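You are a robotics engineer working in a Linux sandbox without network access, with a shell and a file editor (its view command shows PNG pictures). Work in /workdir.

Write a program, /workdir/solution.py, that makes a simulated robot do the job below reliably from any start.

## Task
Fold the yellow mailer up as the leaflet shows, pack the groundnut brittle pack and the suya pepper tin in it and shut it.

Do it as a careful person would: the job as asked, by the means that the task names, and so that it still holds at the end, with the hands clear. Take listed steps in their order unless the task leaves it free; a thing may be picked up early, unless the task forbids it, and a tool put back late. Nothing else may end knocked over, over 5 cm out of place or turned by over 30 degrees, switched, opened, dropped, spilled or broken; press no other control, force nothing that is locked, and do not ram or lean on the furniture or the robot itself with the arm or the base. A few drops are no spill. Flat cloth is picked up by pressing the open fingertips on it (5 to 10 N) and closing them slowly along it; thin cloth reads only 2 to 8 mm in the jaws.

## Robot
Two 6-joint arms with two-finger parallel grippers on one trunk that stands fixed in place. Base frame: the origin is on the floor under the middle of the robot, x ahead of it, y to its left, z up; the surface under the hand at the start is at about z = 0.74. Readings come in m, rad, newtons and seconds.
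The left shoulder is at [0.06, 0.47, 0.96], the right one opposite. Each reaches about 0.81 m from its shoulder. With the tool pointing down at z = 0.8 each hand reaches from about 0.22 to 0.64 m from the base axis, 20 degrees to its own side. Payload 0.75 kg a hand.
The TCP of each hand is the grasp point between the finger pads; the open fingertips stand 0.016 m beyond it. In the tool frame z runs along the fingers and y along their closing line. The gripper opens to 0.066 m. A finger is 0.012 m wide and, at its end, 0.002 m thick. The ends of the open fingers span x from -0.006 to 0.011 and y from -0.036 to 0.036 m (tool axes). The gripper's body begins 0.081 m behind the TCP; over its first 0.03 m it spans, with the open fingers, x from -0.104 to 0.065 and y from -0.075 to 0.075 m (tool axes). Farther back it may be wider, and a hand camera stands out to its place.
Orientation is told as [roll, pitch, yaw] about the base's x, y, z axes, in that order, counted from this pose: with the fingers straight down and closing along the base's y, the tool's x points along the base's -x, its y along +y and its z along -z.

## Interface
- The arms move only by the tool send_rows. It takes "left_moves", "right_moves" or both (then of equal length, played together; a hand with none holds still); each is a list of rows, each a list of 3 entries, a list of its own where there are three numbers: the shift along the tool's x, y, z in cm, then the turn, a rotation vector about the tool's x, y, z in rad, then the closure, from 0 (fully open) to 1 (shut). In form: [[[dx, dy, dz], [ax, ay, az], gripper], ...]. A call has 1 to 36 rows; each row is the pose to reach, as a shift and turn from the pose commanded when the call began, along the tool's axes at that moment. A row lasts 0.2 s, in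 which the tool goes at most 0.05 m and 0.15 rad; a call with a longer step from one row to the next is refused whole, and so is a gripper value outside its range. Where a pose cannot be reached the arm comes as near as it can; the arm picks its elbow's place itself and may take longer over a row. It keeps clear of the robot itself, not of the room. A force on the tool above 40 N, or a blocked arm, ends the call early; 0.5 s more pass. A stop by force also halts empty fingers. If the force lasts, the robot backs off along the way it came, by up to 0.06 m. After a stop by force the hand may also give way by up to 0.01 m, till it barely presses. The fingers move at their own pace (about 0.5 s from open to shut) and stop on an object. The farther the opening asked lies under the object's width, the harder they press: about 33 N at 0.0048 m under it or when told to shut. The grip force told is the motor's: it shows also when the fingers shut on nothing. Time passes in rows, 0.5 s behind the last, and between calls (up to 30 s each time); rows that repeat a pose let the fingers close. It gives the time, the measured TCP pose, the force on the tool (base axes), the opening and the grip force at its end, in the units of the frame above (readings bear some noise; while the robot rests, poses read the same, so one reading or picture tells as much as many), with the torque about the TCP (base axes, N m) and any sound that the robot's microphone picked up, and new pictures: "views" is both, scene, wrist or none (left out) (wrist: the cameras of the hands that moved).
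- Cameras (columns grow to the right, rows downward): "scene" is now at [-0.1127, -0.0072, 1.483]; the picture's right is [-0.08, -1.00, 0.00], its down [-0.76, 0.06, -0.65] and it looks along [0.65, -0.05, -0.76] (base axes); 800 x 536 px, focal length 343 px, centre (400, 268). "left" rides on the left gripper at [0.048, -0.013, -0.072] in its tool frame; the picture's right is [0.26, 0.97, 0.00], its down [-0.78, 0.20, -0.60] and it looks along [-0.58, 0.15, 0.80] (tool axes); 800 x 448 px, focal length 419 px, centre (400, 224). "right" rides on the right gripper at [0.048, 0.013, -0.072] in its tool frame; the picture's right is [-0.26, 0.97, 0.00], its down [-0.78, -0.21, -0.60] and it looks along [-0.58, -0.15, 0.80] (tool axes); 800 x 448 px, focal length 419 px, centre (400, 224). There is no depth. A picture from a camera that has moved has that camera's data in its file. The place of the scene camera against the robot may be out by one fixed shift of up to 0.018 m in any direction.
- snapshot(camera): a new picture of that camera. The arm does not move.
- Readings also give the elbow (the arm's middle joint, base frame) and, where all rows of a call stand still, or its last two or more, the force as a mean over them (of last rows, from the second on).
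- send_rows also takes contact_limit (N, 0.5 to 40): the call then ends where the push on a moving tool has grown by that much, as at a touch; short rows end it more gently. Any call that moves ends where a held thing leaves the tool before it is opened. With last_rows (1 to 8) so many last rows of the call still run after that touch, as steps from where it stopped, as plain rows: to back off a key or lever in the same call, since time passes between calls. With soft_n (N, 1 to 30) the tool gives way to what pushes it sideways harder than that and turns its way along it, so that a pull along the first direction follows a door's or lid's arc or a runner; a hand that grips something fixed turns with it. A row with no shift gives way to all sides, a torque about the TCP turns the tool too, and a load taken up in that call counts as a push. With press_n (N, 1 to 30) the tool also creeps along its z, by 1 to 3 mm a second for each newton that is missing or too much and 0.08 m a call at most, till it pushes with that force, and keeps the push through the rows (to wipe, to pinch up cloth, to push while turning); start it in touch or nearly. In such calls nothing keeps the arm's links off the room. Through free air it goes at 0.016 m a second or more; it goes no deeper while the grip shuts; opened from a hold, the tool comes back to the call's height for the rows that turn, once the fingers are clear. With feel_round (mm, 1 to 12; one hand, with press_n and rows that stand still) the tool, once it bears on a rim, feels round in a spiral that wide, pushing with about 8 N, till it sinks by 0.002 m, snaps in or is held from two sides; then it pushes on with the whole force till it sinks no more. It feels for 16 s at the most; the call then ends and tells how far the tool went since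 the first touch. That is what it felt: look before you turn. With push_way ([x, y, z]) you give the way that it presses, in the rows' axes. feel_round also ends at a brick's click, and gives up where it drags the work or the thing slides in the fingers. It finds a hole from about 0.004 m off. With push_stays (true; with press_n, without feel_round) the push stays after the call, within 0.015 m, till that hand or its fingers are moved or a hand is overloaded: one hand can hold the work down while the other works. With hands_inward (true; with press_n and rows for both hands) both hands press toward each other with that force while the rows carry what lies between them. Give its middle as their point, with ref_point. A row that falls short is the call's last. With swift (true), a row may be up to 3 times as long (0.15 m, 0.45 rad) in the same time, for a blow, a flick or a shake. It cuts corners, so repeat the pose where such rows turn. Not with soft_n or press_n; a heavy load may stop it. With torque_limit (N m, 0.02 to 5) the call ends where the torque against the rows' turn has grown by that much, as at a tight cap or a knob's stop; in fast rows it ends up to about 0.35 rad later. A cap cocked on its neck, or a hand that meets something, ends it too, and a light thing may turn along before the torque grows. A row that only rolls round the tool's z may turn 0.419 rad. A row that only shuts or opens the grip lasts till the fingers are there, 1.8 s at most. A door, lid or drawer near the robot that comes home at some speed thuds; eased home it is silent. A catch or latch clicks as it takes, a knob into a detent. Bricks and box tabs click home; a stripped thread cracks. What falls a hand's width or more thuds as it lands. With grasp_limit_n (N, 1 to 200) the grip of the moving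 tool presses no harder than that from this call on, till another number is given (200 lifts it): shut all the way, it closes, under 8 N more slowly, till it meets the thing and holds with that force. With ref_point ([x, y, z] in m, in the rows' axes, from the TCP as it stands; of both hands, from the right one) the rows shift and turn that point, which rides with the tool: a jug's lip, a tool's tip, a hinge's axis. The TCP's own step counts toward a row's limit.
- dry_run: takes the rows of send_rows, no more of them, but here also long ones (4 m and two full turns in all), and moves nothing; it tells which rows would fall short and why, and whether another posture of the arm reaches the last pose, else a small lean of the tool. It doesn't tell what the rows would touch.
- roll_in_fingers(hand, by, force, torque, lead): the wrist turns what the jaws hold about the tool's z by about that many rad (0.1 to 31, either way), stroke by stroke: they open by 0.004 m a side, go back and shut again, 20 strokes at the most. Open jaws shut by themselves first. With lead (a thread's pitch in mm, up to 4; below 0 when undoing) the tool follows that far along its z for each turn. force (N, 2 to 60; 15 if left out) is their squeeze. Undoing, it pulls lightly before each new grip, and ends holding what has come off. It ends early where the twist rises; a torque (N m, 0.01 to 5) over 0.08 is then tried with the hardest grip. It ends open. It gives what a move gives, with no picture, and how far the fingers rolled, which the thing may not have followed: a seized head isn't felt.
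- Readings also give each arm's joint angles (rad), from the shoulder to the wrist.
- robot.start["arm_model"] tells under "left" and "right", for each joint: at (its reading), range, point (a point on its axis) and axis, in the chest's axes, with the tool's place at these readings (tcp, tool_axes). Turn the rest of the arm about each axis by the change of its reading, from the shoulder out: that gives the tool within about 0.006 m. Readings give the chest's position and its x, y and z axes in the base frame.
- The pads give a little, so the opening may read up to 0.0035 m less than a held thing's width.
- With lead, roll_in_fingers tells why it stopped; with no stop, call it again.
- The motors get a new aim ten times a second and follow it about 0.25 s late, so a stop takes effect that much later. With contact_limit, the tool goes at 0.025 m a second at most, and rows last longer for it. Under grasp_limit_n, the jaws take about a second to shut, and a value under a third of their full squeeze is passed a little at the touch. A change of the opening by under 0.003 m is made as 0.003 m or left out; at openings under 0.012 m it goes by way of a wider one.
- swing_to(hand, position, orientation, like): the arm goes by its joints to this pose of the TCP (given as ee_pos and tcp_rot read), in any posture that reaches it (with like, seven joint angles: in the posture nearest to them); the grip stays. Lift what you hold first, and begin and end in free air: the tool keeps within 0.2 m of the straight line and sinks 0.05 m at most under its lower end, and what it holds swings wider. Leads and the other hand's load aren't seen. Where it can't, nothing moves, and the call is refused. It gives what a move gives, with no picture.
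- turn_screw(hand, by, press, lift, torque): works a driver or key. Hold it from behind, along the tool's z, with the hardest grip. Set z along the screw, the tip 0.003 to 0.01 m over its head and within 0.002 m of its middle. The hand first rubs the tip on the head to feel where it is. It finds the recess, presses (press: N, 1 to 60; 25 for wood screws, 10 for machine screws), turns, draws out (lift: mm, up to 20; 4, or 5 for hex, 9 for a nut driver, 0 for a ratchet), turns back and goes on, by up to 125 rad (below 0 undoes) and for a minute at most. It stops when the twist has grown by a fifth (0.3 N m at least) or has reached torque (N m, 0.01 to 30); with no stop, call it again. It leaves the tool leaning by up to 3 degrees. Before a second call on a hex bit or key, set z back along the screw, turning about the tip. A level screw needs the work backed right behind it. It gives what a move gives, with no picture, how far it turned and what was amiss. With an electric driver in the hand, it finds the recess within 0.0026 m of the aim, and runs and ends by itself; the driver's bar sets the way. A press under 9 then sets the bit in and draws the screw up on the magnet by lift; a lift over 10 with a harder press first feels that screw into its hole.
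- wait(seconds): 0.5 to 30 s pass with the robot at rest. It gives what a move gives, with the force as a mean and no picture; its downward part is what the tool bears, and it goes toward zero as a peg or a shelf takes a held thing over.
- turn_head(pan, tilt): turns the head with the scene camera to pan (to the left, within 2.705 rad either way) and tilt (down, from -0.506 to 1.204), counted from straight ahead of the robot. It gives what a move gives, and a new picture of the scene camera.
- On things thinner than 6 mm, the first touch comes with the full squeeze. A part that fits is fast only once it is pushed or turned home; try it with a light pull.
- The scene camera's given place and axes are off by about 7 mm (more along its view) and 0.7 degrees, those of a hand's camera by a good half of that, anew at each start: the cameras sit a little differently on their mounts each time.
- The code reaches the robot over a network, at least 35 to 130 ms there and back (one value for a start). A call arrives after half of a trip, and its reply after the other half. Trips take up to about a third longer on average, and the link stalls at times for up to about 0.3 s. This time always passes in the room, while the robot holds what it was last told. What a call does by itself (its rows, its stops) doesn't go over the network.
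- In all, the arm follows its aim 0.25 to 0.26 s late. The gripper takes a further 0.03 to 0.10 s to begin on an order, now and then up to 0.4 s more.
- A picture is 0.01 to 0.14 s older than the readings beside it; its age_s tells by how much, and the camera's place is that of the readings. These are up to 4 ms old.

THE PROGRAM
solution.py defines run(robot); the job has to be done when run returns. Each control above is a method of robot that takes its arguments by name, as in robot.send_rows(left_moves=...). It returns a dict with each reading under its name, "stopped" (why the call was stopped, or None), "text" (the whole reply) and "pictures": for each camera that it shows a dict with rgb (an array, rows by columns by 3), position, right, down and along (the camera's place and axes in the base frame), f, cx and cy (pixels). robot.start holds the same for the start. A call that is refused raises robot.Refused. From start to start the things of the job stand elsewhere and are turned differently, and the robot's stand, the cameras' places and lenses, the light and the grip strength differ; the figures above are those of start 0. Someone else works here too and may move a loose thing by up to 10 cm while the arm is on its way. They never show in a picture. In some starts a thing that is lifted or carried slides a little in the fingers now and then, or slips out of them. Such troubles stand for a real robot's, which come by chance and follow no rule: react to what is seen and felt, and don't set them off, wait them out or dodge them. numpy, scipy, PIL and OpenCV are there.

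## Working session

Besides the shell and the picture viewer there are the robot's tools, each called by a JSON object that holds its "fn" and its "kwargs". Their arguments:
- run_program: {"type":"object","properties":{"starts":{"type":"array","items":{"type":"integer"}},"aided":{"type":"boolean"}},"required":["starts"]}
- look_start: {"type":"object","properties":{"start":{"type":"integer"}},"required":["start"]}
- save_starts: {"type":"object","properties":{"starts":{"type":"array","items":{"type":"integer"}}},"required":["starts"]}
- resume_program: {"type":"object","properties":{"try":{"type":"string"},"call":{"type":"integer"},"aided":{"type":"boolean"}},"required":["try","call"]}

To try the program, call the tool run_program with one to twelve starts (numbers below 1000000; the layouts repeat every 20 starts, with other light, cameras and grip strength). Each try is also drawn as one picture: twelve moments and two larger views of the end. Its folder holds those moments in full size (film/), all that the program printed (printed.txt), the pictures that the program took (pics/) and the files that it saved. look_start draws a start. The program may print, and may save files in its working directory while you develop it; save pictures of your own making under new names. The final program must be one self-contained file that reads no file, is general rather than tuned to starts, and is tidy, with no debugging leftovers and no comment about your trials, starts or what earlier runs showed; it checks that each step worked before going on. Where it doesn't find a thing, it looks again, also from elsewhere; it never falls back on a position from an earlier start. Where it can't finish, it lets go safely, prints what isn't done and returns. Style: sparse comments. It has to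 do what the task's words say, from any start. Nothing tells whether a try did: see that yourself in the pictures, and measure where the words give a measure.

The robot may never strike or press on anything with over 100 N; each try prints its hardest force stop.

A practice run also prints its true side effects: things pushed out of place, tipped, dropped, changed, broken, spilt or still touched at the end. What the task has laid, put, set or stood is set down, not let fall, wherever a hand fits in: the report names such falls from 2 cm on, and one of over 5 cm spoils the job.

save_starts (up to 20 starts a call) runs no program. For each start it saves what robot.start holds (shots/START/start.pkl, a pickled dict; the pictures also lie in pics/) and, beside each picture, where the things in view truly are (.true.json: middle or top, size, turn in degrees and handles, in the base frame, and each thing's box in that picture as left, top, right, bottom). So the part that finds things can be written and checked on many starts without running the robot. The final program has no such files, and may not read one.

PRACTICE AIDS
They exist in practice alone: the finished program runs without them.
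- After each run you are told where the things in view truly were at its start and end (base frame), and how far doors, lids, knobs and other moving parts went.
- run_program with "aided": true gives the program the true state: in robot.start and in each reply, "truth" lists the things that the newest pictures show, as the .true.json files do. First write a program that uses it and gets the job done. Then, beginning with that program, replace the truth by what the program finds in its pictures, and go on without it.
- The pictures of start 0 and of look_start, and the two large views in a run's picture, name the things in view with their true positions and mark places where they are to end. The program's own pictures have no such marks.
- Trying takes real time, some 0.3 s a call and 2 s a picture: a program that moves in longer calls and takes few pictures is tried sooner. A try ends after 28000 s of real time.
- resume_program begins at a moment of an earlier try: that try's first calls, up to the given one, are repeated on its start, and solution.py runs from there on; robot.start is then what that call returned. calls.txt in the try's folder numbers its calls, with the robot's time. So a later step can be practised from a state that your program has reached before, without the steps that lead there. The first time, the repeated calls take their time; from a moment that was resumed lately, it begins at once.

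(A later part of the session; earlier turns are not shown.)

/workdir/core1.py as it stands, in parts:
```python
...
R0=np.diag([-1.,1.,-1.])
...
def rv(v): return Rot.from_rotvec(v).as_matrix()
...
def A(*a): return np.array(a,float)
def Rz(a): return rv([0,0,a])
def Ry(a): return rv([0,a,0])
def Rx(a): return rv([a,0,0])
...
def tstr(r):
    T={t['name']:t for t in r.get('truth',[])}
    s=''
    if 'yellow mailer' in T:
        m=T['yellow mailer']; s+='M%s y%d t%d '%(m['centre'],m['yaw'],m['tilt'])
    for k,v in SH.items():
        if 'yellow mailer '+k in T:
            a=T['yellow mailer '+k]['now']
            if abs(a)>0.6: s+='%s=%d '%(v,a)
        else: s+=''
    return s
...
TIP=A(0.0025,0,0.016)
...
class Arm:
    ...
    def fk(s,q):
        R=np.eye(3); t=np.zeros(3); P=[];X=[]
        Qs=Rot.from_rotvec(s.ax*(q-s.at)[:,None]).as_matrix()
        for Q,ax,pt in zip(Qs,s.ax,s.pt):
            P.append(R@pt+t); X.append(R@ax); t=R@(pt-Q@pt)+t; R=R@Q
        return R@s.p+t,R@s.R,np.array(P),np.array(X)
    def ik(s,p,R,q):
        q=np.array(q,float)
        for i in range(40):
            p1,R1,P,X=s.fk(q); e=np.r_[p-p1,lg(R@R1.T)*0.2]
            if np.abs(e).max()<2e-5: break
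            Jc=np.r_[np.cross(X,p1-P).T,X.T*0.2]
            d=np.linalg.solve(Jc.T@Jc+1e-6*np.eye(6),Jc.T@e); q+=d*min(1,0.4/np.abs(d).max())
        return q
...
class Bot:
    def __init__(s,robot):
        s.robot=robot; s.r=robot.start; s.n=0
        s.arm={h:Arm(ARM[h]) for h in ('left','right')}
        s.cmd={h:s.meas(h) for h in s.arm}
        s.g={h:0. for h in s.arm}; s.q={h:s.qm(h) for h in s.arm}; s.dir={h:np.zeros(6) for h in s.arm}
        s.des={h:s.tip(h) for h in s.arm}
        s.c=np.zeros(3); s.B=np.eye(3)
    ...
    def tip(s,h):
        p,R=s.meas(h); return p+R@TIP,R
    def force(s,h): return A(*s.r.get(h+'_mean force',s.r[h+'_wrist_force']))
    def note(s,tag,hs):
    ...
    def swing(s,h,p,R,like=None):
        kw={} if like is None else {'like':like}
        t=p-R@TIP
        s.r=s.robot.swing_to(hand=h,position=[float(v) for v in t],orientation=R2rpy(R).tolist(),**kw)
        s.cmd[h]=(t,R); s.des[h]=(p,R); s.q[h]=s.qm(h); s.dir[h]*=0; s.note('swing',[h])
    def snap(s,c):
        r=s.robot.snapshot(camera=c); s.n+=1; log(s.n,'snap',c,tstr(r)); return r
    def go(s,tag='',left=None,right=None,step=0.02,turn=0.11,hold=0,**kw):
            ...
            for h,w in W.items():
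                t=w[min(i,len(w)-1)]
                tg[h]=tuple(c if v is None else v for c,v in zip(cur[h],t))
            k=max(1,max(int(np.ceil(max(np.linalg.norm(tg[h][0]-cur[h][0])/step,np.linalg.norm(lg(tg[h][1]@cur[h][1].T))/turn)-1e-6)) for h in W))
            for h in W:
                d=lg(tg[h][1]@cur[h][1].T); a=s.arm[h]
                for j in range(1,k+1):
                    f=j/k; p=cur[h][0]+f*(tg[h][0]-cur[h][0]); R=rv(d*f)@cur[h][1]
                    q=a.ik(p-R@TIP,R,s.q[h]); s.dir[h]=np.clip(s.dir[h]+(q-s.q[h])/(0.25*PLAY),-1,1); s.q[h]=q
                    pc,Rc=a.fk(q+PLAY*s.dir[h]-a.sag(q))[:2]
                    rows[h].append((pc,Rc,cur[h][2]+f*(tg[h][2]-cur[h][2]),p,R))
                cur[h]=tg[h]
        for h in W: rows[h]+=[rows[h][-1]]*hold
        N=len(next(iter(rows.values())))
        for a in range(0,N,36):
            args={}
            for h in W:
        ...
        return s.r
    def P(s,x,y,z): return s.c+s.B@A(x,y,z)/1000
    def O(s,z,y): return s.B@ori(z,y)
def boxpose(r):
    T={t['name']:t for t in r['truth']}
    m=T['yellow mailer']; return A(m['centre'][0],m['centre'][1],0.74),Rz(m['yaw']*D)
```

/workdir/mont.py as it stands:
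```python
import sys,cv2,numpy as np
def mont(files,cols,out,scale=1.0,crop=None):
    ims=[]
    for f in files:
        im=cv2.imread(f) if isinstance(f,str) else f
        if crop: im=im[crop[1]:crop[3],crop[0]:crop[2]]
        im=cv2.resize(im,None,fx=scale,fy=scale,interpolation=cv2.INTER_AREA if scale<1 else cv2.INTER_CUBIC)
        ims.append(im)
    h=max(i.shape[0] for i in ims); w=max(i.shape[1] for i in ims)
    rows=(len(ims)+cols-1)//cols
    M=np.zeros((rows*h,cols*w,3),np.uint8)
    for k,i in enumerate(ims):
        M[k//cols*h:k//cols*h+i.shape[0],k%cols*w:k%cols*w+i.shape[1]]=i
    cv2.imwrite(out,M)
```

View /workdir/m1.png

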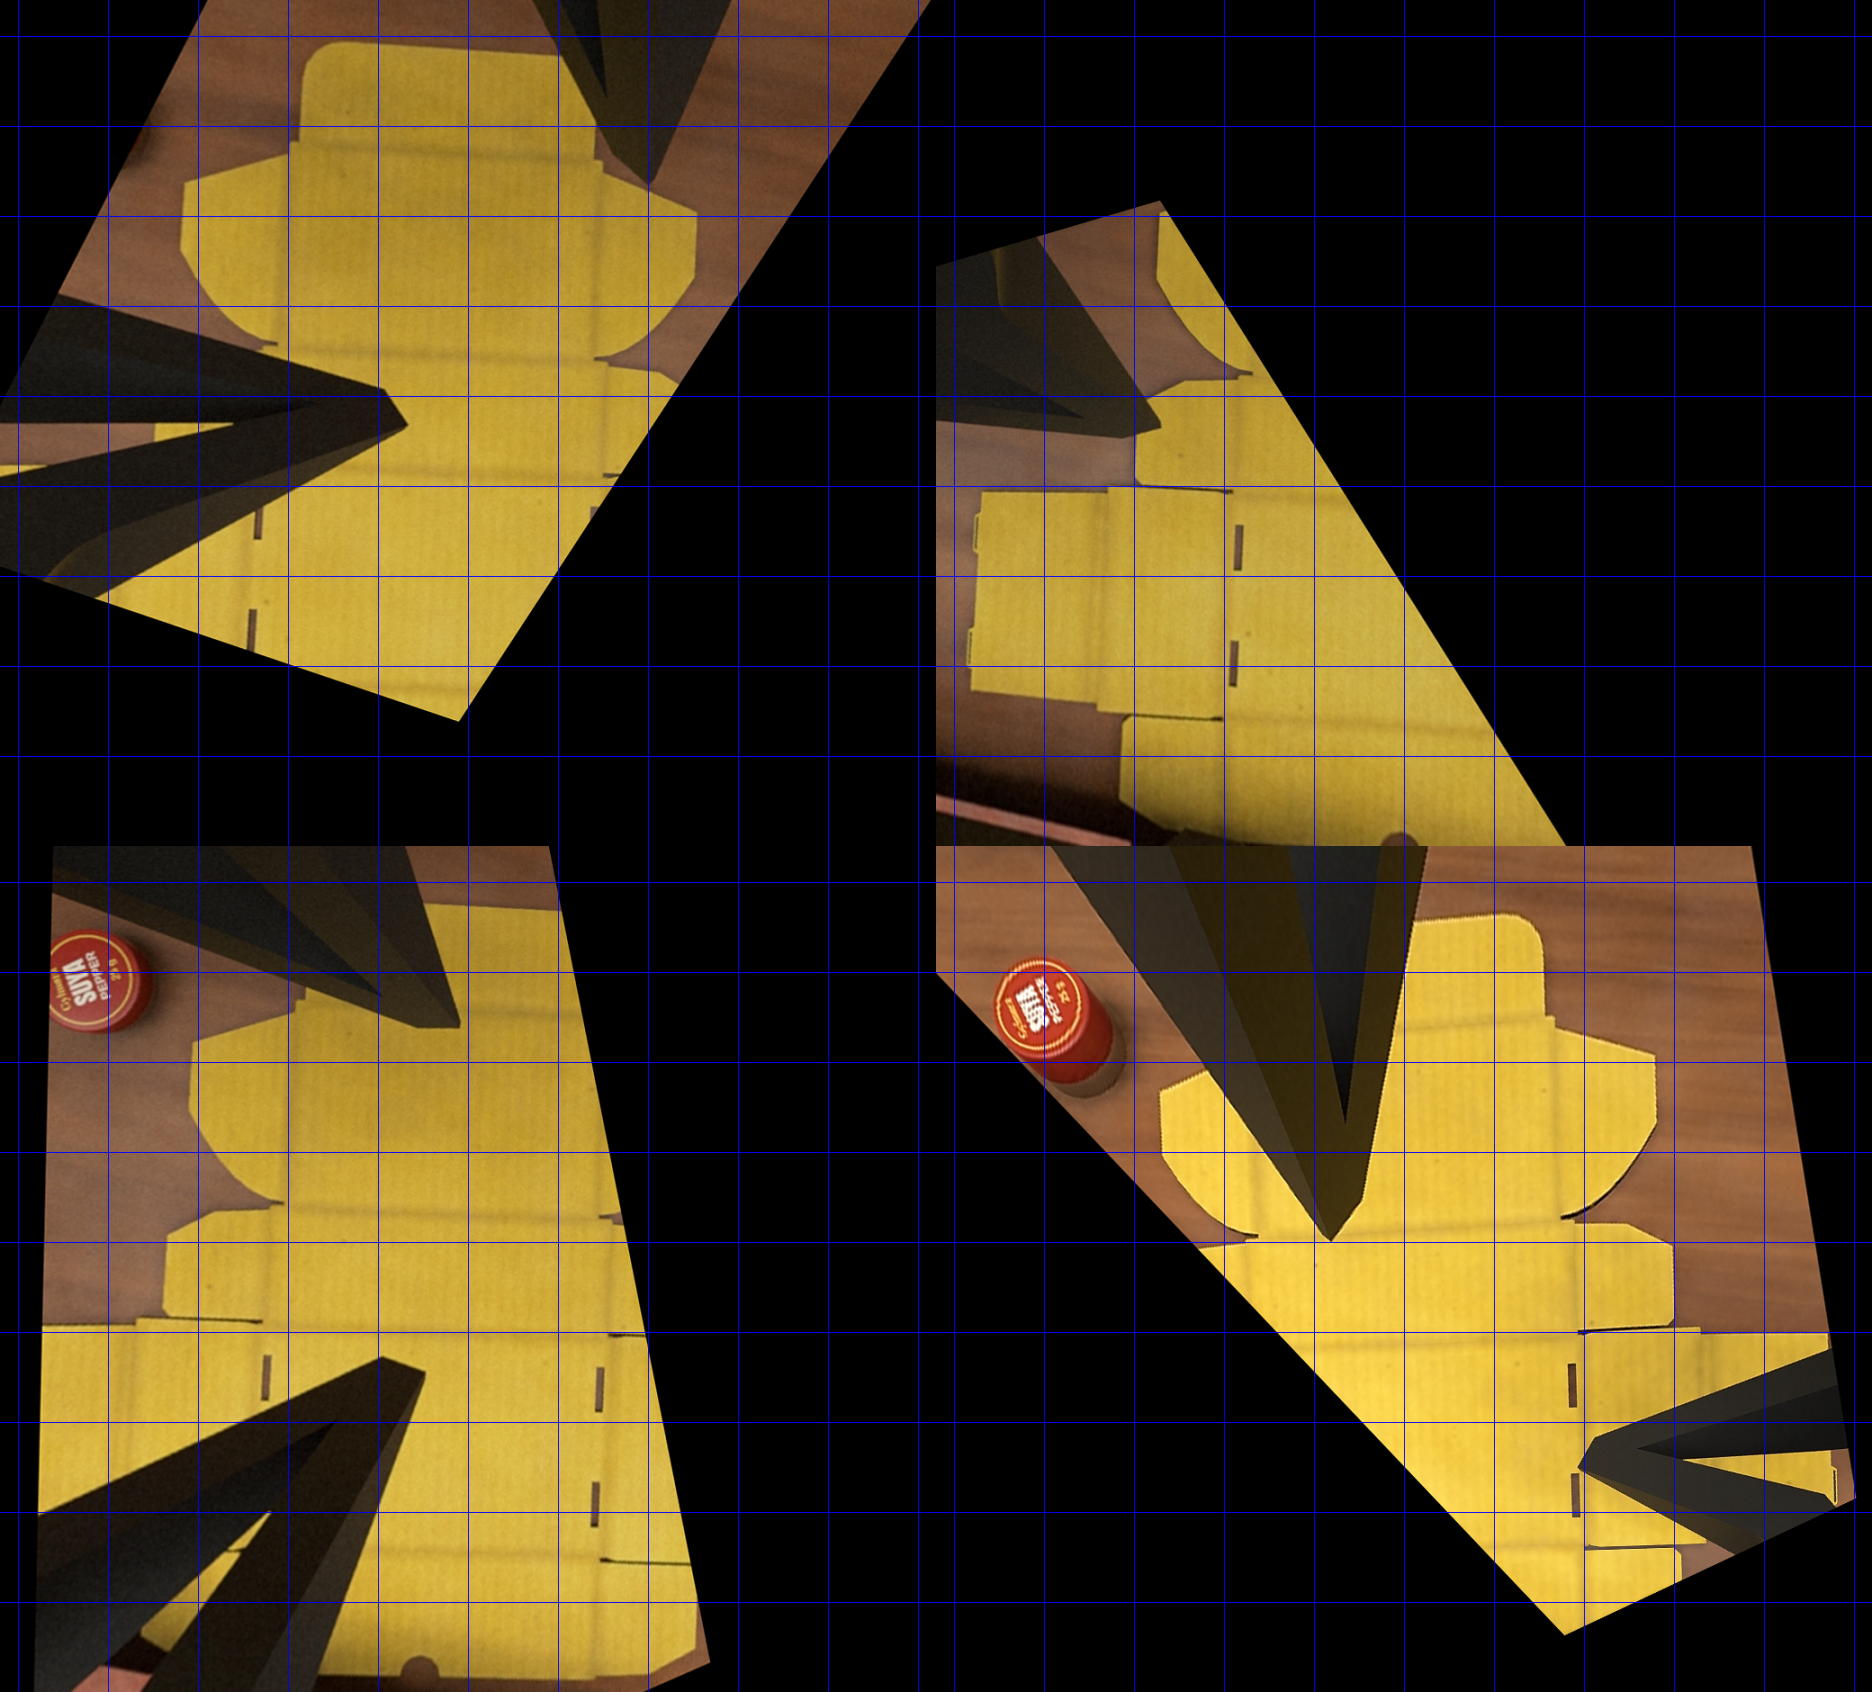

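```bash
cd /workdir; cat > sh.py <<'E'
import sys,glob,os
from mont import *
# usage: sh.py run|last cols scale idx... (idx like 13r, 13l, 13s)
R=sys.argv[1]
if R=='last': R=sorted(glob.glob('runs/*'))[-1]
elif not os.path.isdir(R): R=sorted(glob.glob('runs/'+R+'*'))[-1]
cols=int(sys.argv[2]); sc=float(sys.argv[3]); ids=sys.argv[4:]
if os.path.exists('m1.png'): os.remove('m1.png')
fs=[]
N={'r':'right','l':'left','s':'scene'}
for i in ids:
    if i in N: fs+=sorted(glob.glob(f'{R}/pics/*_{N[i]}.png'))[1:]
    elif i=='all': fs+=[f for f in sorted(glob.glob(f'{R}/pics/*.png')) if '000_' not in f]
    else: fs.append(f'{R}/pics/{int(i[:-1]):03d}_{N[i[-1]]}.png')
ims=[]
for f in fs:
    im=cv2.imread(f)
    if 'scene' in f: im=cv2.resize(im[170:394,220:620],None,fx=2,fy=2,interpolation=cv2.INTER_CUBIC)
    cv2.putText(im,os.path.basename(f)[:5],(5,30),0,1,(255,255,255),2); ims.append(im)
mont(ims,cols,'m1.png',sc)
E
python3 sh.py last 2 0.7 13r 13s
```

```text
(no output)
```

View /workdir/m1.png

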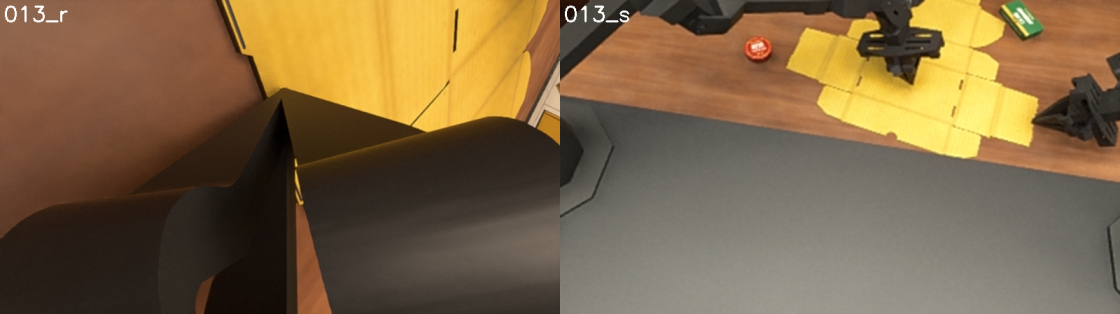

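```bash
cd /workdir; python3 - <<'E'
s=open('core1.py').read()
s=s.replace("s.des={h:s.tip(h) for h in s.arm}","s.tp={h:TIP for h in s.arm}; s.des={h:s.tip(h) for h in s.arm}")
s=s.replace("return p+R@TIP,R","return p+R@s.tp[h],R").replace("t=p-R@TIP","t=p-R@s.tp[h]").replace("a.ik(p-R@TIP,","a.ik(p-R@s.tp[h],")
s=s.replace("    def P(s,","    def point(s,h,t):\n        p,R=s.des[h]; s.des[h]=(p+R@(t-s.tp[h]),R); s.tp[h]=t\n    def resync(s):\n        c,B=boxpose(s.r); s.c=c; s.B=B\n    def P(s,")
s=s.replace("s+='M%s y%d t%d '%(m['centre'],m['yaw'],m['tilt'])","s+='M(%d %d %d)y%d t%d '%(*[v*1000 for v in m['centre']],m['yaw'],m['tilt'])")
open('core1.py','w').write(s)
E
cat > exp.py <<'E'
def run(robot):
    b=Bot(robot); b.c,b.B=boxpose(robot.start); P,O=b.P,b.O
    b.swing('right',A(0.36,-0.33,0.92),R0); b.swing('left',A(0.36,0.2,0.92),R0)
    b.snap('scene')
    Rl=O((0.45,0,-0.9),(-1,0,0))
    b.go('pre',left=[(P(0,0,40),Rl,1)])
    b.go('dn',left=[(P(0,0,-14),Rl,1)],hold=1,step=0.008)
    b.point('right',A(0.0025,-0.034,0.016))
    for el in (80,65,50,35):
        b.resync()
        Rr=O((-np.cos(el*D),0,-np.sin(el*D)),(-1,0,0))
        b.go('pre%d'%el,right=[(P(246,0,40),Rr,0),(P(246,0,8),Rr,0)])
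        b.go('dn',right=[(P(244,0,-1),Rr,0)],hold=1,step=0.003)
        b.go('in',right=[(P(222,0,0),Rr,0)],hold=1,step=0.003,views='wrist')
        b.go('lift',right=[(P(222,0,8),Rr,0)],hold=1,step=0.002)
        b.go('lift',right=[(P(216,0,24),Rr,0)],hold=1,step=0.003,views='wrist')
        b.go('back',right=[(P(250,0,30),Rr,0)],hold=1,step=0.01)
    robot.turn_head(pan=2.5,tilt=0)
E
cat core1.py exp.py > solution.py
```

```text
(no output)
```

{"fn": "run_program", "kwargs": {"starts": [17], "aided": true}}

```text
start 17: the program ran to its end; ended at 57 s after 30 calls; force stops 1, the hardest at 41 N; side effects: parcel is still touched; picture: runs/006_start17/film.png
truly, at the start (base frame, m): yellow mailer middle [0.357, -0.089, 0.741], turned -101.0 degrees; groundnut brittle pack middle [0.55, -0.298, 0.749], turned -146.0 degrees; yellow mailer inside top [0.361, -0.09, 0.743], turned -101.0 degrees; suya pepper tin middle [0.383, 0.213, 0.749], turned -62.0 degrees; yellow mailer right outer wall middle [0.332, -0.218, 0.741], turned to -0.0 degrees (shut 90.0, open 0.0); yellow mailer right wall top middle [0.325, -0.253, 0.741], turned to 0.0 degrees (shut 90.0, open 0.0); yellow mailer right back ear middle [0.422, -0.226, 0.741], turned to 0.0 degrees (shut 90.0, open 0.0); yellow mailer right inner wall middle [0.318, -0.287, 0.741], turned to 0.0 degrees (shut 90.0, open 0.0); yellow mailer right front ear middle [0.245, -0.191, 0.741], turned to -0.0 degrees (shut 90.0, open 0.0); yellow mailer left wall top middle [0.39, 0.075, 0.741], turned to 0.0 degrees (shut 90.0, open 0.0); yellow mailer left inner wall middle [0.397, 0.109, 0.741], turned to 0.0 degrees (shut 90.0, open 0.0); yellow mailer left outer wall middle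 [0.383, 0.039, 0.741], turned to -0.0 degrees (shut 90.0, open 0.0); yellow mailer left front ear middle [0.292, 0.047, 0.741], turned to -0.0 degrees (shut 90.0, open 0.0); yellow mailer back wall middle [0.447, -0.107, 0.741], turned to -0.0 degrees (shut 90.0, open 0.0); yellow mailer right lid wing middle [0.514, -0.233, 0.741], turned to 0.0 degrees (shut 90.0, open 0.0); yellow mailer front wall middle [0.268, -0.071, 0.741], turned to 0.0 degrees (shut 90.0, open 0.0)
truly, at the end (base frame, m): yellow mailer middle [0.366, -0.076, 0.742], turned -104.0 degrees; groundnut brittle pack middle [0.55, -0.298, 0.749], turned -146.0 degrees; suya pepper tin middle [0.383, 0.213, 0.749], turned -62.0 degrees; yellow mailer right inner wall middle [0.318, -0.272, 0.742], turned to 0.2 degrees (shut 90.0, open 0.0); yellow mailer back wall middle [0.455, -0.097, 0.742], turned to -0.0 degrees (shut 90.0, open 0.0); yellow mailer right wall top middle [0.326, -0.238, 0.742], turned to 0.0 degrees (shut 90.0, open 0.0); yellow mailer right outer wall middle [0.335, -0.203, 0.742], turned to -0.0 degrees (shut 90.0, open 0.0); yellow mailer right back ear middle [0.425, -0.215, 0.742], turned to 0.0 degrees (shut 90.0, open 0.0); yellow mailer left outer wall middle [0.397, 0.052, 0.742], turned to -0.0 degrees (shut 90.0, open 0.0); yellow mailer left back ear middle [0.482, 0.021, 0.742], turned to 0.0 degrees (shut 90.0, open 0.0); yellow mailer lid middle [0.542, -0.119, 0.742], turned to 0.0 degrees (shut 90.0, open 0.0); yellow mailer left wall top middle [0.406, 0.086, 0.742], turned to 0.0 degrees (shut 90.0, open 0.0); yellow mailer right lid wing middle [0.516, -0.227, 0.742], turned to 0.0 degrees (shut 90.0, open 0.0); yellow mailer left inner wall middle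 [0.414, 0.121, 0.742], turned to -0.0 degrees (shut 90.0, open 0.0); yellow mailer left lid wing middle [0.569, -0.011, 0.742], turned to 0.0 degrees (shut 90.0, open 0.0); yellow mailer tuck flap middle [0.626, -0.139, 0.742], turned to -0.0 degrees (shut 90.0, open 0.0)
truly, parts that move: yellow mailer right outer wall turns from 90 (shut) to 0 (open) degrees: -0 at the start, -0 to 1.8 on the way, -0 at the end; yellow mailer right wall top turns from 90 (shut) to 0 (open) degrees: 0 at the start, 0 to 9.4 on the way, 0 at the end; yellow mailer right back ear turns from 90 (shut) to 0 (open) degrees: 0 at the start, 0 to 0 on the way, 0 at the end; yellow mailer right inner wall turns from 90 (shut) to 0 (open) degrees: 0 at the start, 0 to 9.6 on the way, 0.2 at the end; yellow mailer right front ear turns from 90 (shut) to 0 (open) degrees: -0 at the start, -0 to -0 on the way, 0 at the end; yellow mailer left wall top turns from 90 (shut) to 0 (open) degrees: 0 at the start, 0 to 0 on the way, 0 at the end; yellow mailer left inner wall turns from 90 (shut) to 0 (open) degrees: 0 at the start, 0 to 0 on the way, -0 at the end; yellow mailer left outer wall turns from 90 (shut) to 0 (open) degrees: -0 at the start, -0 to -0 on the way, -0 at the end
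```

```bash
cd /workdir; cat $(ls -d runs/* | tail -1)/log.txt | cut -c1-260; python3 sh.py last 4 0.5 r
```

```text
1 swing |R p(236 48 173) e(0 -1 -7) F(-5 6 0) w66   # M(357 -89 741)y-101 t0 
2 swing |L p(-284 -54 168) e(-0 -2 -12) F(4 7 -0) w66   # M(357 -89 741)y-101 t0 
3 snap scene M(357 -89 741)y-101 t0 
4 pre |L p(0 1 42) e(0 1 2) F(-8 -8 1) w0   # M(357 -89 741)y-101 t0 
5 dn |L p(7 6 5) e(7 6 19) F(-5 -5 12) w0   # M(360 -95 741)y-101 t0 
6 pre80 |R p(246 0 9) e(-0 0 1) F(-2 2 3) w66   # M(360 -95 741)y-101 t0 
7 dn |R p(246 -1 -0) e(2 -1 1) F(7 -6 13) w66   # M(360 -95 741)y-101 t0 
8 in |R p(235 2 -0) e(13 2 -0) F(18 -6 18) w66   # M(360 -95 741)y-101 t0 
9 lift |R p(234 2 4) e(12 2 -4) F(10 -0 -6) w66   # M(360 -95 741)y-101 t0 ro=1 
10 lift |R p(228 3 21) e(12 3 -3) F(9 -1 -4) w66   # M(361 -93 741)y-101 t0 rt=9 ri=9 
11 back |R p(250 -1 29) e(-0 -1 -1) F(-5 4 -3) w66   # M(361 -92 741)y-101 t0 
12 pre65 |R p(248 -2 7) e(2 -2 -1) F(-0 2 2) w66   # M(362 -92 741)y-101 t0 
13 dn |R p(245 -2 -0) e(1 -2 1) F(9 -7 17) w66   # M(362 -92 741)y-101 t0 
14 in |R p(243 -1 -0) e(21 -1 -0) F(-1 1 3) w66  STOP  stopped in row 6 (right hand): the force on the tool passed its limit at 41 N (the readings are from after the stop); the commanded pose is now the measured one # M(362 -93 741)y-101 t0 
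15 lift |R p(222 2 11) e(-0 2 3) F(1 -0 -4) w66   # M(362 -93 741)y-101 t0 
16 lift |R p(215 1 26) e(-1 1 2) F(0 -1 -6) w66   # M(362 -93 741)y-101 t0 
17 back |R p(250 2 33) e(-0 2 3) F(-4 4 -4) w66   # M(362 -93 741)y-101 t0 
18 pre50 |R p(246 2 10) e(0 2 2) F(1 -3 3) w66   # M(362 -93 741)y-101 t0 
19 dn |R p(243 1 1) e(-1 1 2) F(2 -3 4) w66   # M(362 -93 741)y-101 t0 
20 in |R p(223 1 2) e(1 1 2) F(2 -3 3) w66   # M(364 -84 742)y-102 t0 
21 lift |R p(221 3 10) e(-1 3 2) F(-2 4 -5) w66   # M(364 -84 742)y-102 t0 
22 lift |R p(216 2 28) e(0 2 4) F(2 0 -5) w66   # M(364 -84 742)y-102 t0 
23 back |R p(249 2 33) e(-1 2 3) F(-2 5 -6) w66   # M(364 -84 742)y-102 t0 
24 pre35 |R p(245 3 10) e(-1 3 2) F(0 -2 3) w66   # M(364 -84 742)y-102 t0 
25 dn |R p(242 1 2) e(-2 1 3) F(0 -2 3) w66   # M(364 -84 742)y-102 t0 
26 in |R p(223 -0 2) e(1 -0 2) F(2 -2 -2) w66   # M(366 -76 742)y-104 t0 
27 lift |R p(222 -0 11) e(-0 -0 3) F(-2 4 -7) w66   # M(366 -76 742)y-104 t0 
28 lift |R p(217 1 27) e(1 1 3) F(0 4 -7) w66   # M(366 -76 742)y-104 t0 
29 back |R p(250 2 32) e(0 2 2) F(-1 3 -6) w66   # M(366 -76 742)y-104 t0 
```

View /workdir/m1.png

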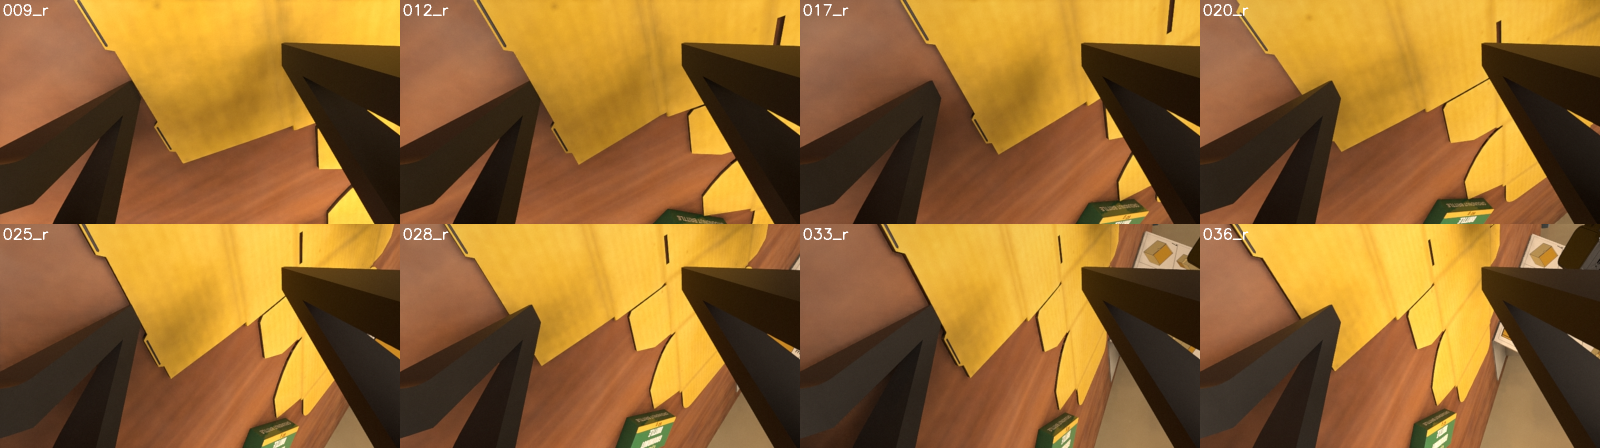

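```bash
cd /workdir
cat > exp.py <<'E'
def touch(b,h,p,R,g=0):
    b.go('dn',**{h:[(p+A(0,0,0.03),R,g),(p+A(0,0,0.008),R,g)]})
    b.go('dn',**{h:[(p+A(0,0,-0.003),R,g)]},hold=1,step=0.003)
    return (b.tip(h)[0][2]-0.74)*1000
def run(robot):
    b=Bot(robot); b.c,b.B=boxpose(robot.start); P,O=b.P,b.O
    b.swing('right',A(0.36,-0.33,0.92),R0); b.swing('left',A(0.36,0.2,0.92),R0)
    b.snap('scene')
    Rl=O((0.6,0,-0.8),(0,-1,0))
    b.go('pre',left=[(P(-40,150,60),Rl,1)])
    b.go('dn',left=[(P(-40,150,-12),Rl,1)],hold=1,step=0.008)
    b.point('right',A(0.0025,-0.033,0.016))
    b.resync(); el=80
    Rr=O((-np.cos(el*D),0,-np.sin(el*D)),(-1,0,0))
    z=touch(b,'right',P(149,194,0),Rr)
    b.go('in',right=[(P(149,194,z+.3),Rr,0),(P(133,194,z+.3),Rr,0)],hold=1,step=0.003)
    arc=lambda a,r:P(87+r*np.cos(a*D),194,z+r*np.sin(a*D))
    b.go('lift',right=[(arc(a,46),Rr,0) for a in (10,20,30)],hold=1,step=0.003,views='wrist')
    b.go('lift',right=[(arc(40,46),Rr,0),(arc(50,40),Rr,0)],hold=1,step=0.003)
    b.go('back',right=[(P(150,194,8),Rr,0)],hold=1,step=0.01)
    for a in (70,90,110,130,150):
        R2=O((-np.cos(min(el,170-a)*D),0,-np.sin(min(el,170-a)*D)),(-1,0,0))
        b.go('a%d'%a,right=[(arc(10,40),Rr,0)]+[(arc(x,40),Rr if x<80 else R2,0) for x in range(30,a+1,20)],hold=1,step=0.01,views='wrist' if a>120 else 'none')
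        b.go('back',right=[(arc(x,40),Rr,0) for x in range(a-20,10,-20)]+[(P(150,194,8),Rr,0)],hold=1,step=0.01)
    b.r=robot.wait(seconds=20); b.note('wait',[])
    b.go('up',right=[(P(160,194,90),Rr,0)],left=[(P(-40,150,40),Rl,1),(P(-40,0,40),Rl,1)])
    b.go('dn',left=[(P(-40,0,-12),Rl,1)],hold=1,step=0.008)
    b.resync()
    z=touch(b,'right',P(241,0,0),Rr)
    b.go('in',right=[(P(241,0,z+.3),Rr,0),(P(225,0,z+.3),Rr,0)],hold=1,step=0.003)
    for x,zz in ((222,15),(212,35),(195,50),(170,60),(150,60),(130,60),(110,55),(90,55),(70,50),(50,40)):
        b.go('lift',right=[(P(x,0,zz),Rr,0)],hold=1,step=0.004)
    b.go('back',right=[(P(120,0,50),Rr,0),(P(170,0,30),Rr,0),(P(170,0,130),Rr,0)],hold=1,step=0.01,views='both')
    robot.turn_head(pan=2.5,tilt=0)
E
cat core1.py exp.py > solution.py
```

```text
(no output)
```

{"fn": "run_program", "kwargs": {"starts": [12], "aided": true}}

```text
start 12: the program ran to its end; ended at 114 s after 39 calls; force stops 0; side effects: parcel is still touched; picture: runs/007_start12/film.png
truly, at the start (base frame, m): yellow mailer middle [0.306, 0.016, 0.741], turned -81.0 degrees; groundnut brittle pack middle [0.485, -0.273, 0.749], turned -5.0 degrees; yellow mailer inside top [0.309, 0.016, 0.743], turned -81.0 degrees; suya pepper tin middle [0.513, 0.244, 0.749], turned 33.0 degrees; yellow mailer left back ear middle [0.375, 0.15, 0.741], turned to 0.0 degrees (shut 90.0, open 0.0); yellow mailer left lid wing middle [0.467, 0.155, 0.741], turned to 0.0 degrees (shut 90.0, open 0.0); yellow mailer right outer wall middle [0.327, -0.113, 0.741], turned to -0.0 degrees (shut 90.0, open 0.0); yellow mailer left outer wall middle [0.284, 0.145, 0.741], turned to -0.0 degrees (shut 90.0, open 0.0); yellow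 mailer right wall top middle [0.333, -0.149, 0.741], turned to 0.0 degrees (shut 90.0, open 0.0); yellow mailer back wall middle [0.396, 0.031, 0.741], turned to -0.0 degrees (shut 90.0, open 0.0); yellow mailer left wall top middle [0.278, 0.18, 0.741], turned to 0.0 degrees (shut 90.0, open 0.0); yellow mailer right inner wall middle [0.339, -0.184, 0.741], turned to 0.0 degrees (shut 90.0, open 0.0); yellow mailer right back ear middle [0.414, -0.089, 0.741], turned to 0.0 degrees (shut 90.0, open 0.0); yellow mailer lid middle [0.485, 0.045, 0.741], turned to -0.0 degrees (shut 90.0, open 0.0); yellow mailer left inner wall middle [0.273, 0.215, 0.741], turned to 0.0 degrees (shut 90.0, open 0.0); yellow mailer right front ear middle [0.236, -0.119, 0.741], turned to -0.0 degrees (shut 90.0, open 0.0)
truly, at the end (base frame, m): yellow mailer middle [0.317, -0.001, 0.741], turned -80.0 degrees; groundnut brittle pack middle [0.485, -0.273, 0.749], turned -5.0 degrees; yellow mailer inside top [0.321, -0.001, 0.743], turned -80.0 degrees; suya pepper tin middle [0.513, 0.244, 0.749], turned 33.0 degrees; yellow mailer left outer wall middle [0.295, 0.128, 0.742], turned to 0.0 degrees (shut 90.0, open 0.0); yellow mailer back wall middle [0.408, 0.014, 0.742], turned to 0.0 degrees (shut 90.0, open 0.0); yellow mailer left back ear middle [0.386, 0.133, 0.742], turned to 0.0 degrees (shut 90.0, open 0.0); yellow mailer right outer wall middle [0.339, -0.13, 0.742], turned to 0.0 degrees (shut 90.0, open 0.0); yellow mailer right wall top middle [0.345, -0.166, 0.742], turned to -0.0 degrees (shut 90.0, open 0.0); yellow mailer right inner wall middle [0.351, -0.201, 0.741], turned to 0.0 degrees (shut 90.0, open 0.0); yellow mailer right back ear middle [0.426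, -0.106, 0.742], turned to 0.0 degrees (shut 90.0, open 0.0); yellow mailer left lid wing middle [0.478, 0.139, 0.742], turned to 0.1 degrees (shut 90.0, open 0.0); yellow mailer lid middle [0.496, 0.029, 0.742], turned to -0.0 degrees (shut 90.0, open 0.0); yellow mailer right lid wing middle [0.515, -0.081, 0.742], turned to 0.0 degrees (shut 90.0, open 0.0); yellow mailer tuck flap middle [0.581, 0.043, 0.742], turned to 0.0 degrees (shut 90.0, open 0.0)
truly, parts that move: yellow mailer left back ear turns from 90 (shut) to 0 (open) degrees: 0 at the start, 0 to 0 on the way, 0 at the end; yellow mailer left lid wing turns from 90 (shut) to 0 (open) degrees: 0 at the start, 0 to 0.1 on the way, 0.1 at the end; yellow mailer right outer wall turns from 90 (shut) to 0 (open) degrees: -0 at the start, -0 to -0 on the way, 0 at the end; yellow mailer left outer wall turns from 90 (shut) to 0 (open) degrees: -0 at the start, -0 to -0 on the way, 0 at the end; yellow mailer right wall top turns from 90 (shut) to 0 (open) degrees: 0 at the start, 0 to 0 on the way, -0 at the end; yellow mailer back wall turns from 90 (shut) to 0 (open) degrees: -0 at the start, -0 to -0 on the way, 0 at the end; yellow mailer left wall top turns from 90 (shut) to 0 (open) degrees: 0 at the start, 0 to 0 on the way, -0 at the end; yellow mailer right inner wall turns from 90 (shut) to 0 (open) degrees: 0 at the start, 0 to 0 on the way, 0 at the end
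```

```bash
cd /workdir; cat $(ls -d runs/* | tail -1)/log.txt | cut -c1-260; python3 sh.py last 3 0.5 r s
```

```text
1 swing |R p(350 -2 172) e(-0 -1 -8) F(-3 6 -1) w66   # M(306 16 741)y-81 t0 
2 swing |L p(-174 80 169) e(-0 -2 -11) F(7 5 -1) w66   # M(306 16 741)y-81 t0 
3 snap scene M(306 16 741)y-81 t0 
4 pre |L p(-39 151 60) e(1 1 0) F(1 2 3) w0   # M(306 16 741)y-81 t0 
5 dn |L p(-32 154 7) e(8 4 19) F(-9 -8 22) w0   # M(311 11 742)y-81 t0 
6 dn |R p(150 192 8) e(1 -2 -0) F(5 -10 3) w66   # M(312 10 742)y-81 t0 
7 dn |R p(149 192 -2) e(0 -2 1) F(6 -13 4) w66   # M(312 10 742)y-81 t0 
8 in |R p(133 195 3) e(-0 1 4) F(8 -14 2) w66   # M(312 10 742)y-81 t0 
9 lift |R p(127 194 21) e(0 0 -0) F(0 -2 -1) w66   # M(312 10 742)y-81 t0 
10 lift |R p(116 190 31) e(3 -4 2) F(8 -13 1) w66   # M(312 10 742)y-81 t0 
11 back |R p(150 189 -1) e(-0 -5 -9) F(-8 13 -3) w66   # M(312 10 742)y-81 t0 
12 a70 |R p(109 183 32) e(8 -11 -4) F(4 -6 -1) w66   # M(312 9 742)y-81 t0 
13 back |R p(151 193 3) e(1 -1 -5) F(-7 13 -3) w66   # M(312 9 742)y-81 t0 
14 a90 |R p(98 179 38) e(11 -15 -1) F(1 -2 -2) w66   # M(312 9 742)y-81 t0 
15 back |R p(152 193 3) e(2 -1 -5) F(-9 18 -3) w66   # M(312 9 742)y-81 t0 
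16 a110 |R p(73 194 45) e(-1 -0 9) F(5 -11 -1) w66   # M(312 9 742)y-81 t0 
17 back |R p(150 188 -2) e(-0 -6 -10) F(-10 15 -3) w66   # M(312 9 742)y-81 t0 
18 a130 |R p(60 196 32) e(-1 2 3) F(5 -11 3) w66   # M(313 9 742)y-81 t0 
19 back |R p(151 193 4) e(1 -1 -4) F(-9 18 -5) w66   # M(313 9 742)y-81 t0 
20 a150 |R p(126 194 9) e(74 -0 -9) F(8 -14 1) w66  right hand out of reach, approached as far as the arm can: row 4 (row 4: joint 2 at its end (1 is at the shoulder); short by 0.007 m and 0.0 rad) # M(313 9 742)y-81 t0 
21 back |R p(128 193 9) e(-22 -1 1) F(8 -12 1) w66  right hand out of reach, approached as far as the arm can: row 1 (row 1: joint 2 at its end (1 is at the shoulder); short by 0.003 m and 0.105 rad) # M(313 9 742)y-81 t0 
22 wait   # M(313 9 742)y-81 t0 
23 up |L p(-41 -1 38) e(-1 -1 -2) F(6 4 -5) w0 |R p(134 187 85) e(-26 -7 -5) F(-8 14 -2) w66   # M(311 10 742)y-81 t0 
24 dn |L p(-29 3 9) e(11 3 21) F(-15 -6 28) w0   # M(316 0 741)y-80 t0 
25 dn |R p(215 -2 11) e(-26 -2 3) F(-0 1 3) w66   # M(317 0 741)y-80 t0 
26 dn |R p(216 -2 2) e(-25 -2 5) F(1 -1 13) w66   # M(317 0 741)y-80 t0 
27 in |R p(200 -1 7) e(-25 -1 5) F(4 -7 1) w66   # M(317 0 741)y-80 t0 
28 lift |R p(200 -8 9) e(-22 -8 -6) F(1 0 -5) w66   # M(317 0 741)y-80 t0 
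29 lift |R p(189 -7 29) e(-23 -7 -6) F(1 0 -6) w66   # M(317 -1 741)y-80 t0 
30 lift |R p(172 -6 44) e(-23 -6 -6) F(1 -1 -4) w66   # M(317 -1 741)y-80 t0 
31 lift |R p(144 -3 61) e(-26 -3 1) F(3 -4 0) w66   # M(317 -1 741)y-80 t0 
32 lift |R p(124 -3 64) e(-26 -3 4) F(4 -5 0) w66   # M(317 -1 741)y-80 t0 
33 lift |R p(104 -2 64) e(-26 -2 4) F(4 -5 1) w66   # M(317 -1 741)y-80 t0 
34 lift |R p(84 -2 59) e(-26 -2 4) F(6 -6 -0) w66   # M(317 -1 741)y-80 t0 
35 lift |R p(64 -1 60) e(-26 -1 5) F(5 -5 0) w66   # M(317 -1 741)y-80 t0 
36 lift |R p(44 -2 54) e(-26 -2 4) F(7 -6 1) w66   # M(317 -1 741)y-80 t0 
37 lift |R p(23 -2 46) e(-27 -2 6) F(3 -2 2) w66   # M(317 -1 741)y-80 t0 
38 back |R p(147 -8 122) e(-23 -8 -8) F(0 0 -6) w66   # M(317 -1 741)y-80 t0 
```

View /workdir/m1.png

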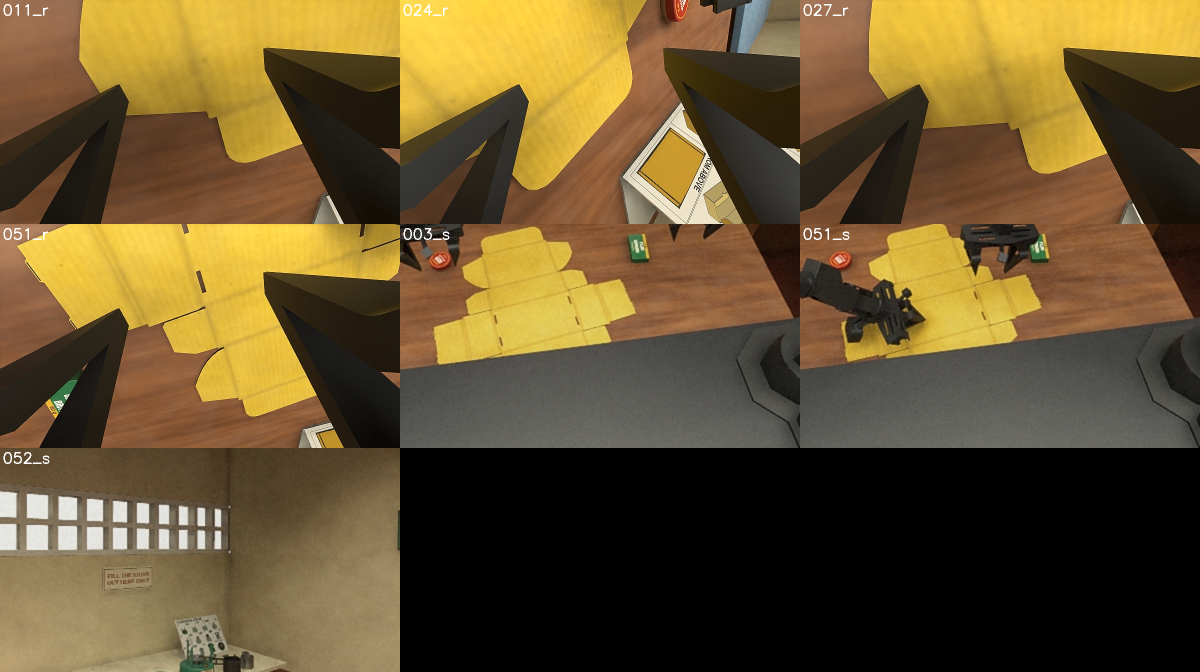

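```bash
cd /workdir
cat > exp.py <<'E'
def run(robot):
    b=Bot(robot); b.c,b.B=boxpose(robot.start)
    rng=np.random.default_rng(int(b.c[0]*1000))
    data=[]; pics=[]
    def rec(tag,h):
        data.append((tag,h,{k:v for k,v in b.r.items() if k not in('pictures','truth')},b.cmd[h],b.q[h].copy(),b.dir[h].copy()))
    def ok(h,p,R):
        q=b.arm[h].ik(p-R@TIP,R,b.q[h]); a=b.arm[h]
        return np.linalg.norm(a.fk(q)[0]-p+R@TIP)<1e-3 and q[1]<1.08 and q[2]>0.55 and q[4]>0.35 and (q>a.rng[:,0]+.15).all() and (q<a.rng[:,1]-.1).all()
    b.swing('right',A(0.33,-0.33,0.90),R0); b.swing('left',A(0.33,0.33,0.90),R0)
    for h,sg in (('left',1),('right',-1)):
        for it in range(13):
            while True:
                p=A(rng.uniform(0.29,0.44),sg*rng.uniform(-0.08,0.24),rng.uniform(0.80,0.87))
                R=Rx(-sg*rng.uniform(0,45)*D)@Ry(rng.uniform(-25,15)*D)@Rz(sg*rng.uniform(-60,130)*D)@R0
                cam=p+R@A(0.048,-0.013*sg,-0.088); v=R@A(-.58,.15*sg,.8); t=b.B.T@(cam+v*(0.74-cam[2])/v[2]-b.c)
                if ok(h,p,R) and v[2]<-0.45 and abs(t[0])<0.2 and -0.1<t[1]<0.25: break
            b.go('big',**{h:[(p,R,0.)]},hold=1,views='wrist'); rec('big',h); pics.append((h,b.r['pictures'][h],len(data)-1))
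            for j in range(4):
                sc=[0.002,0.006,0.015,0.004][j]
                while True:
                    p2=b.des[h][0]+rng.normal(size=3)*sc*A(1,1,0.7); R2=rv(rng.normal(size=3)*sc*2)@b.des[h][1]
                    if ok(h,p2,R2) and p2[2]>0.79: break
                b.go('small',**{h:[(p2,R2,0.)]},hold=1,step=0.008,views='wrist' if j==2 and it%2 else 'none'); rec('small',h)
                if j==2 and it%2: pics.append((h,b.r['pictures'][h],len(data)-1))
        b.go('away',**{h:[(A(0.33,0.33*sg,0.90),R0,0.)]})
    r=b.snap('scene'); pics.append(('scene',r['pictures']['scene'],None))
    pickle.dump((data,pics,robot.start['arm_model'],r['truth']),open('id.pkl','wb'))
E
cat core1.py exp.py > solution.py
```

```text
(no output)
```

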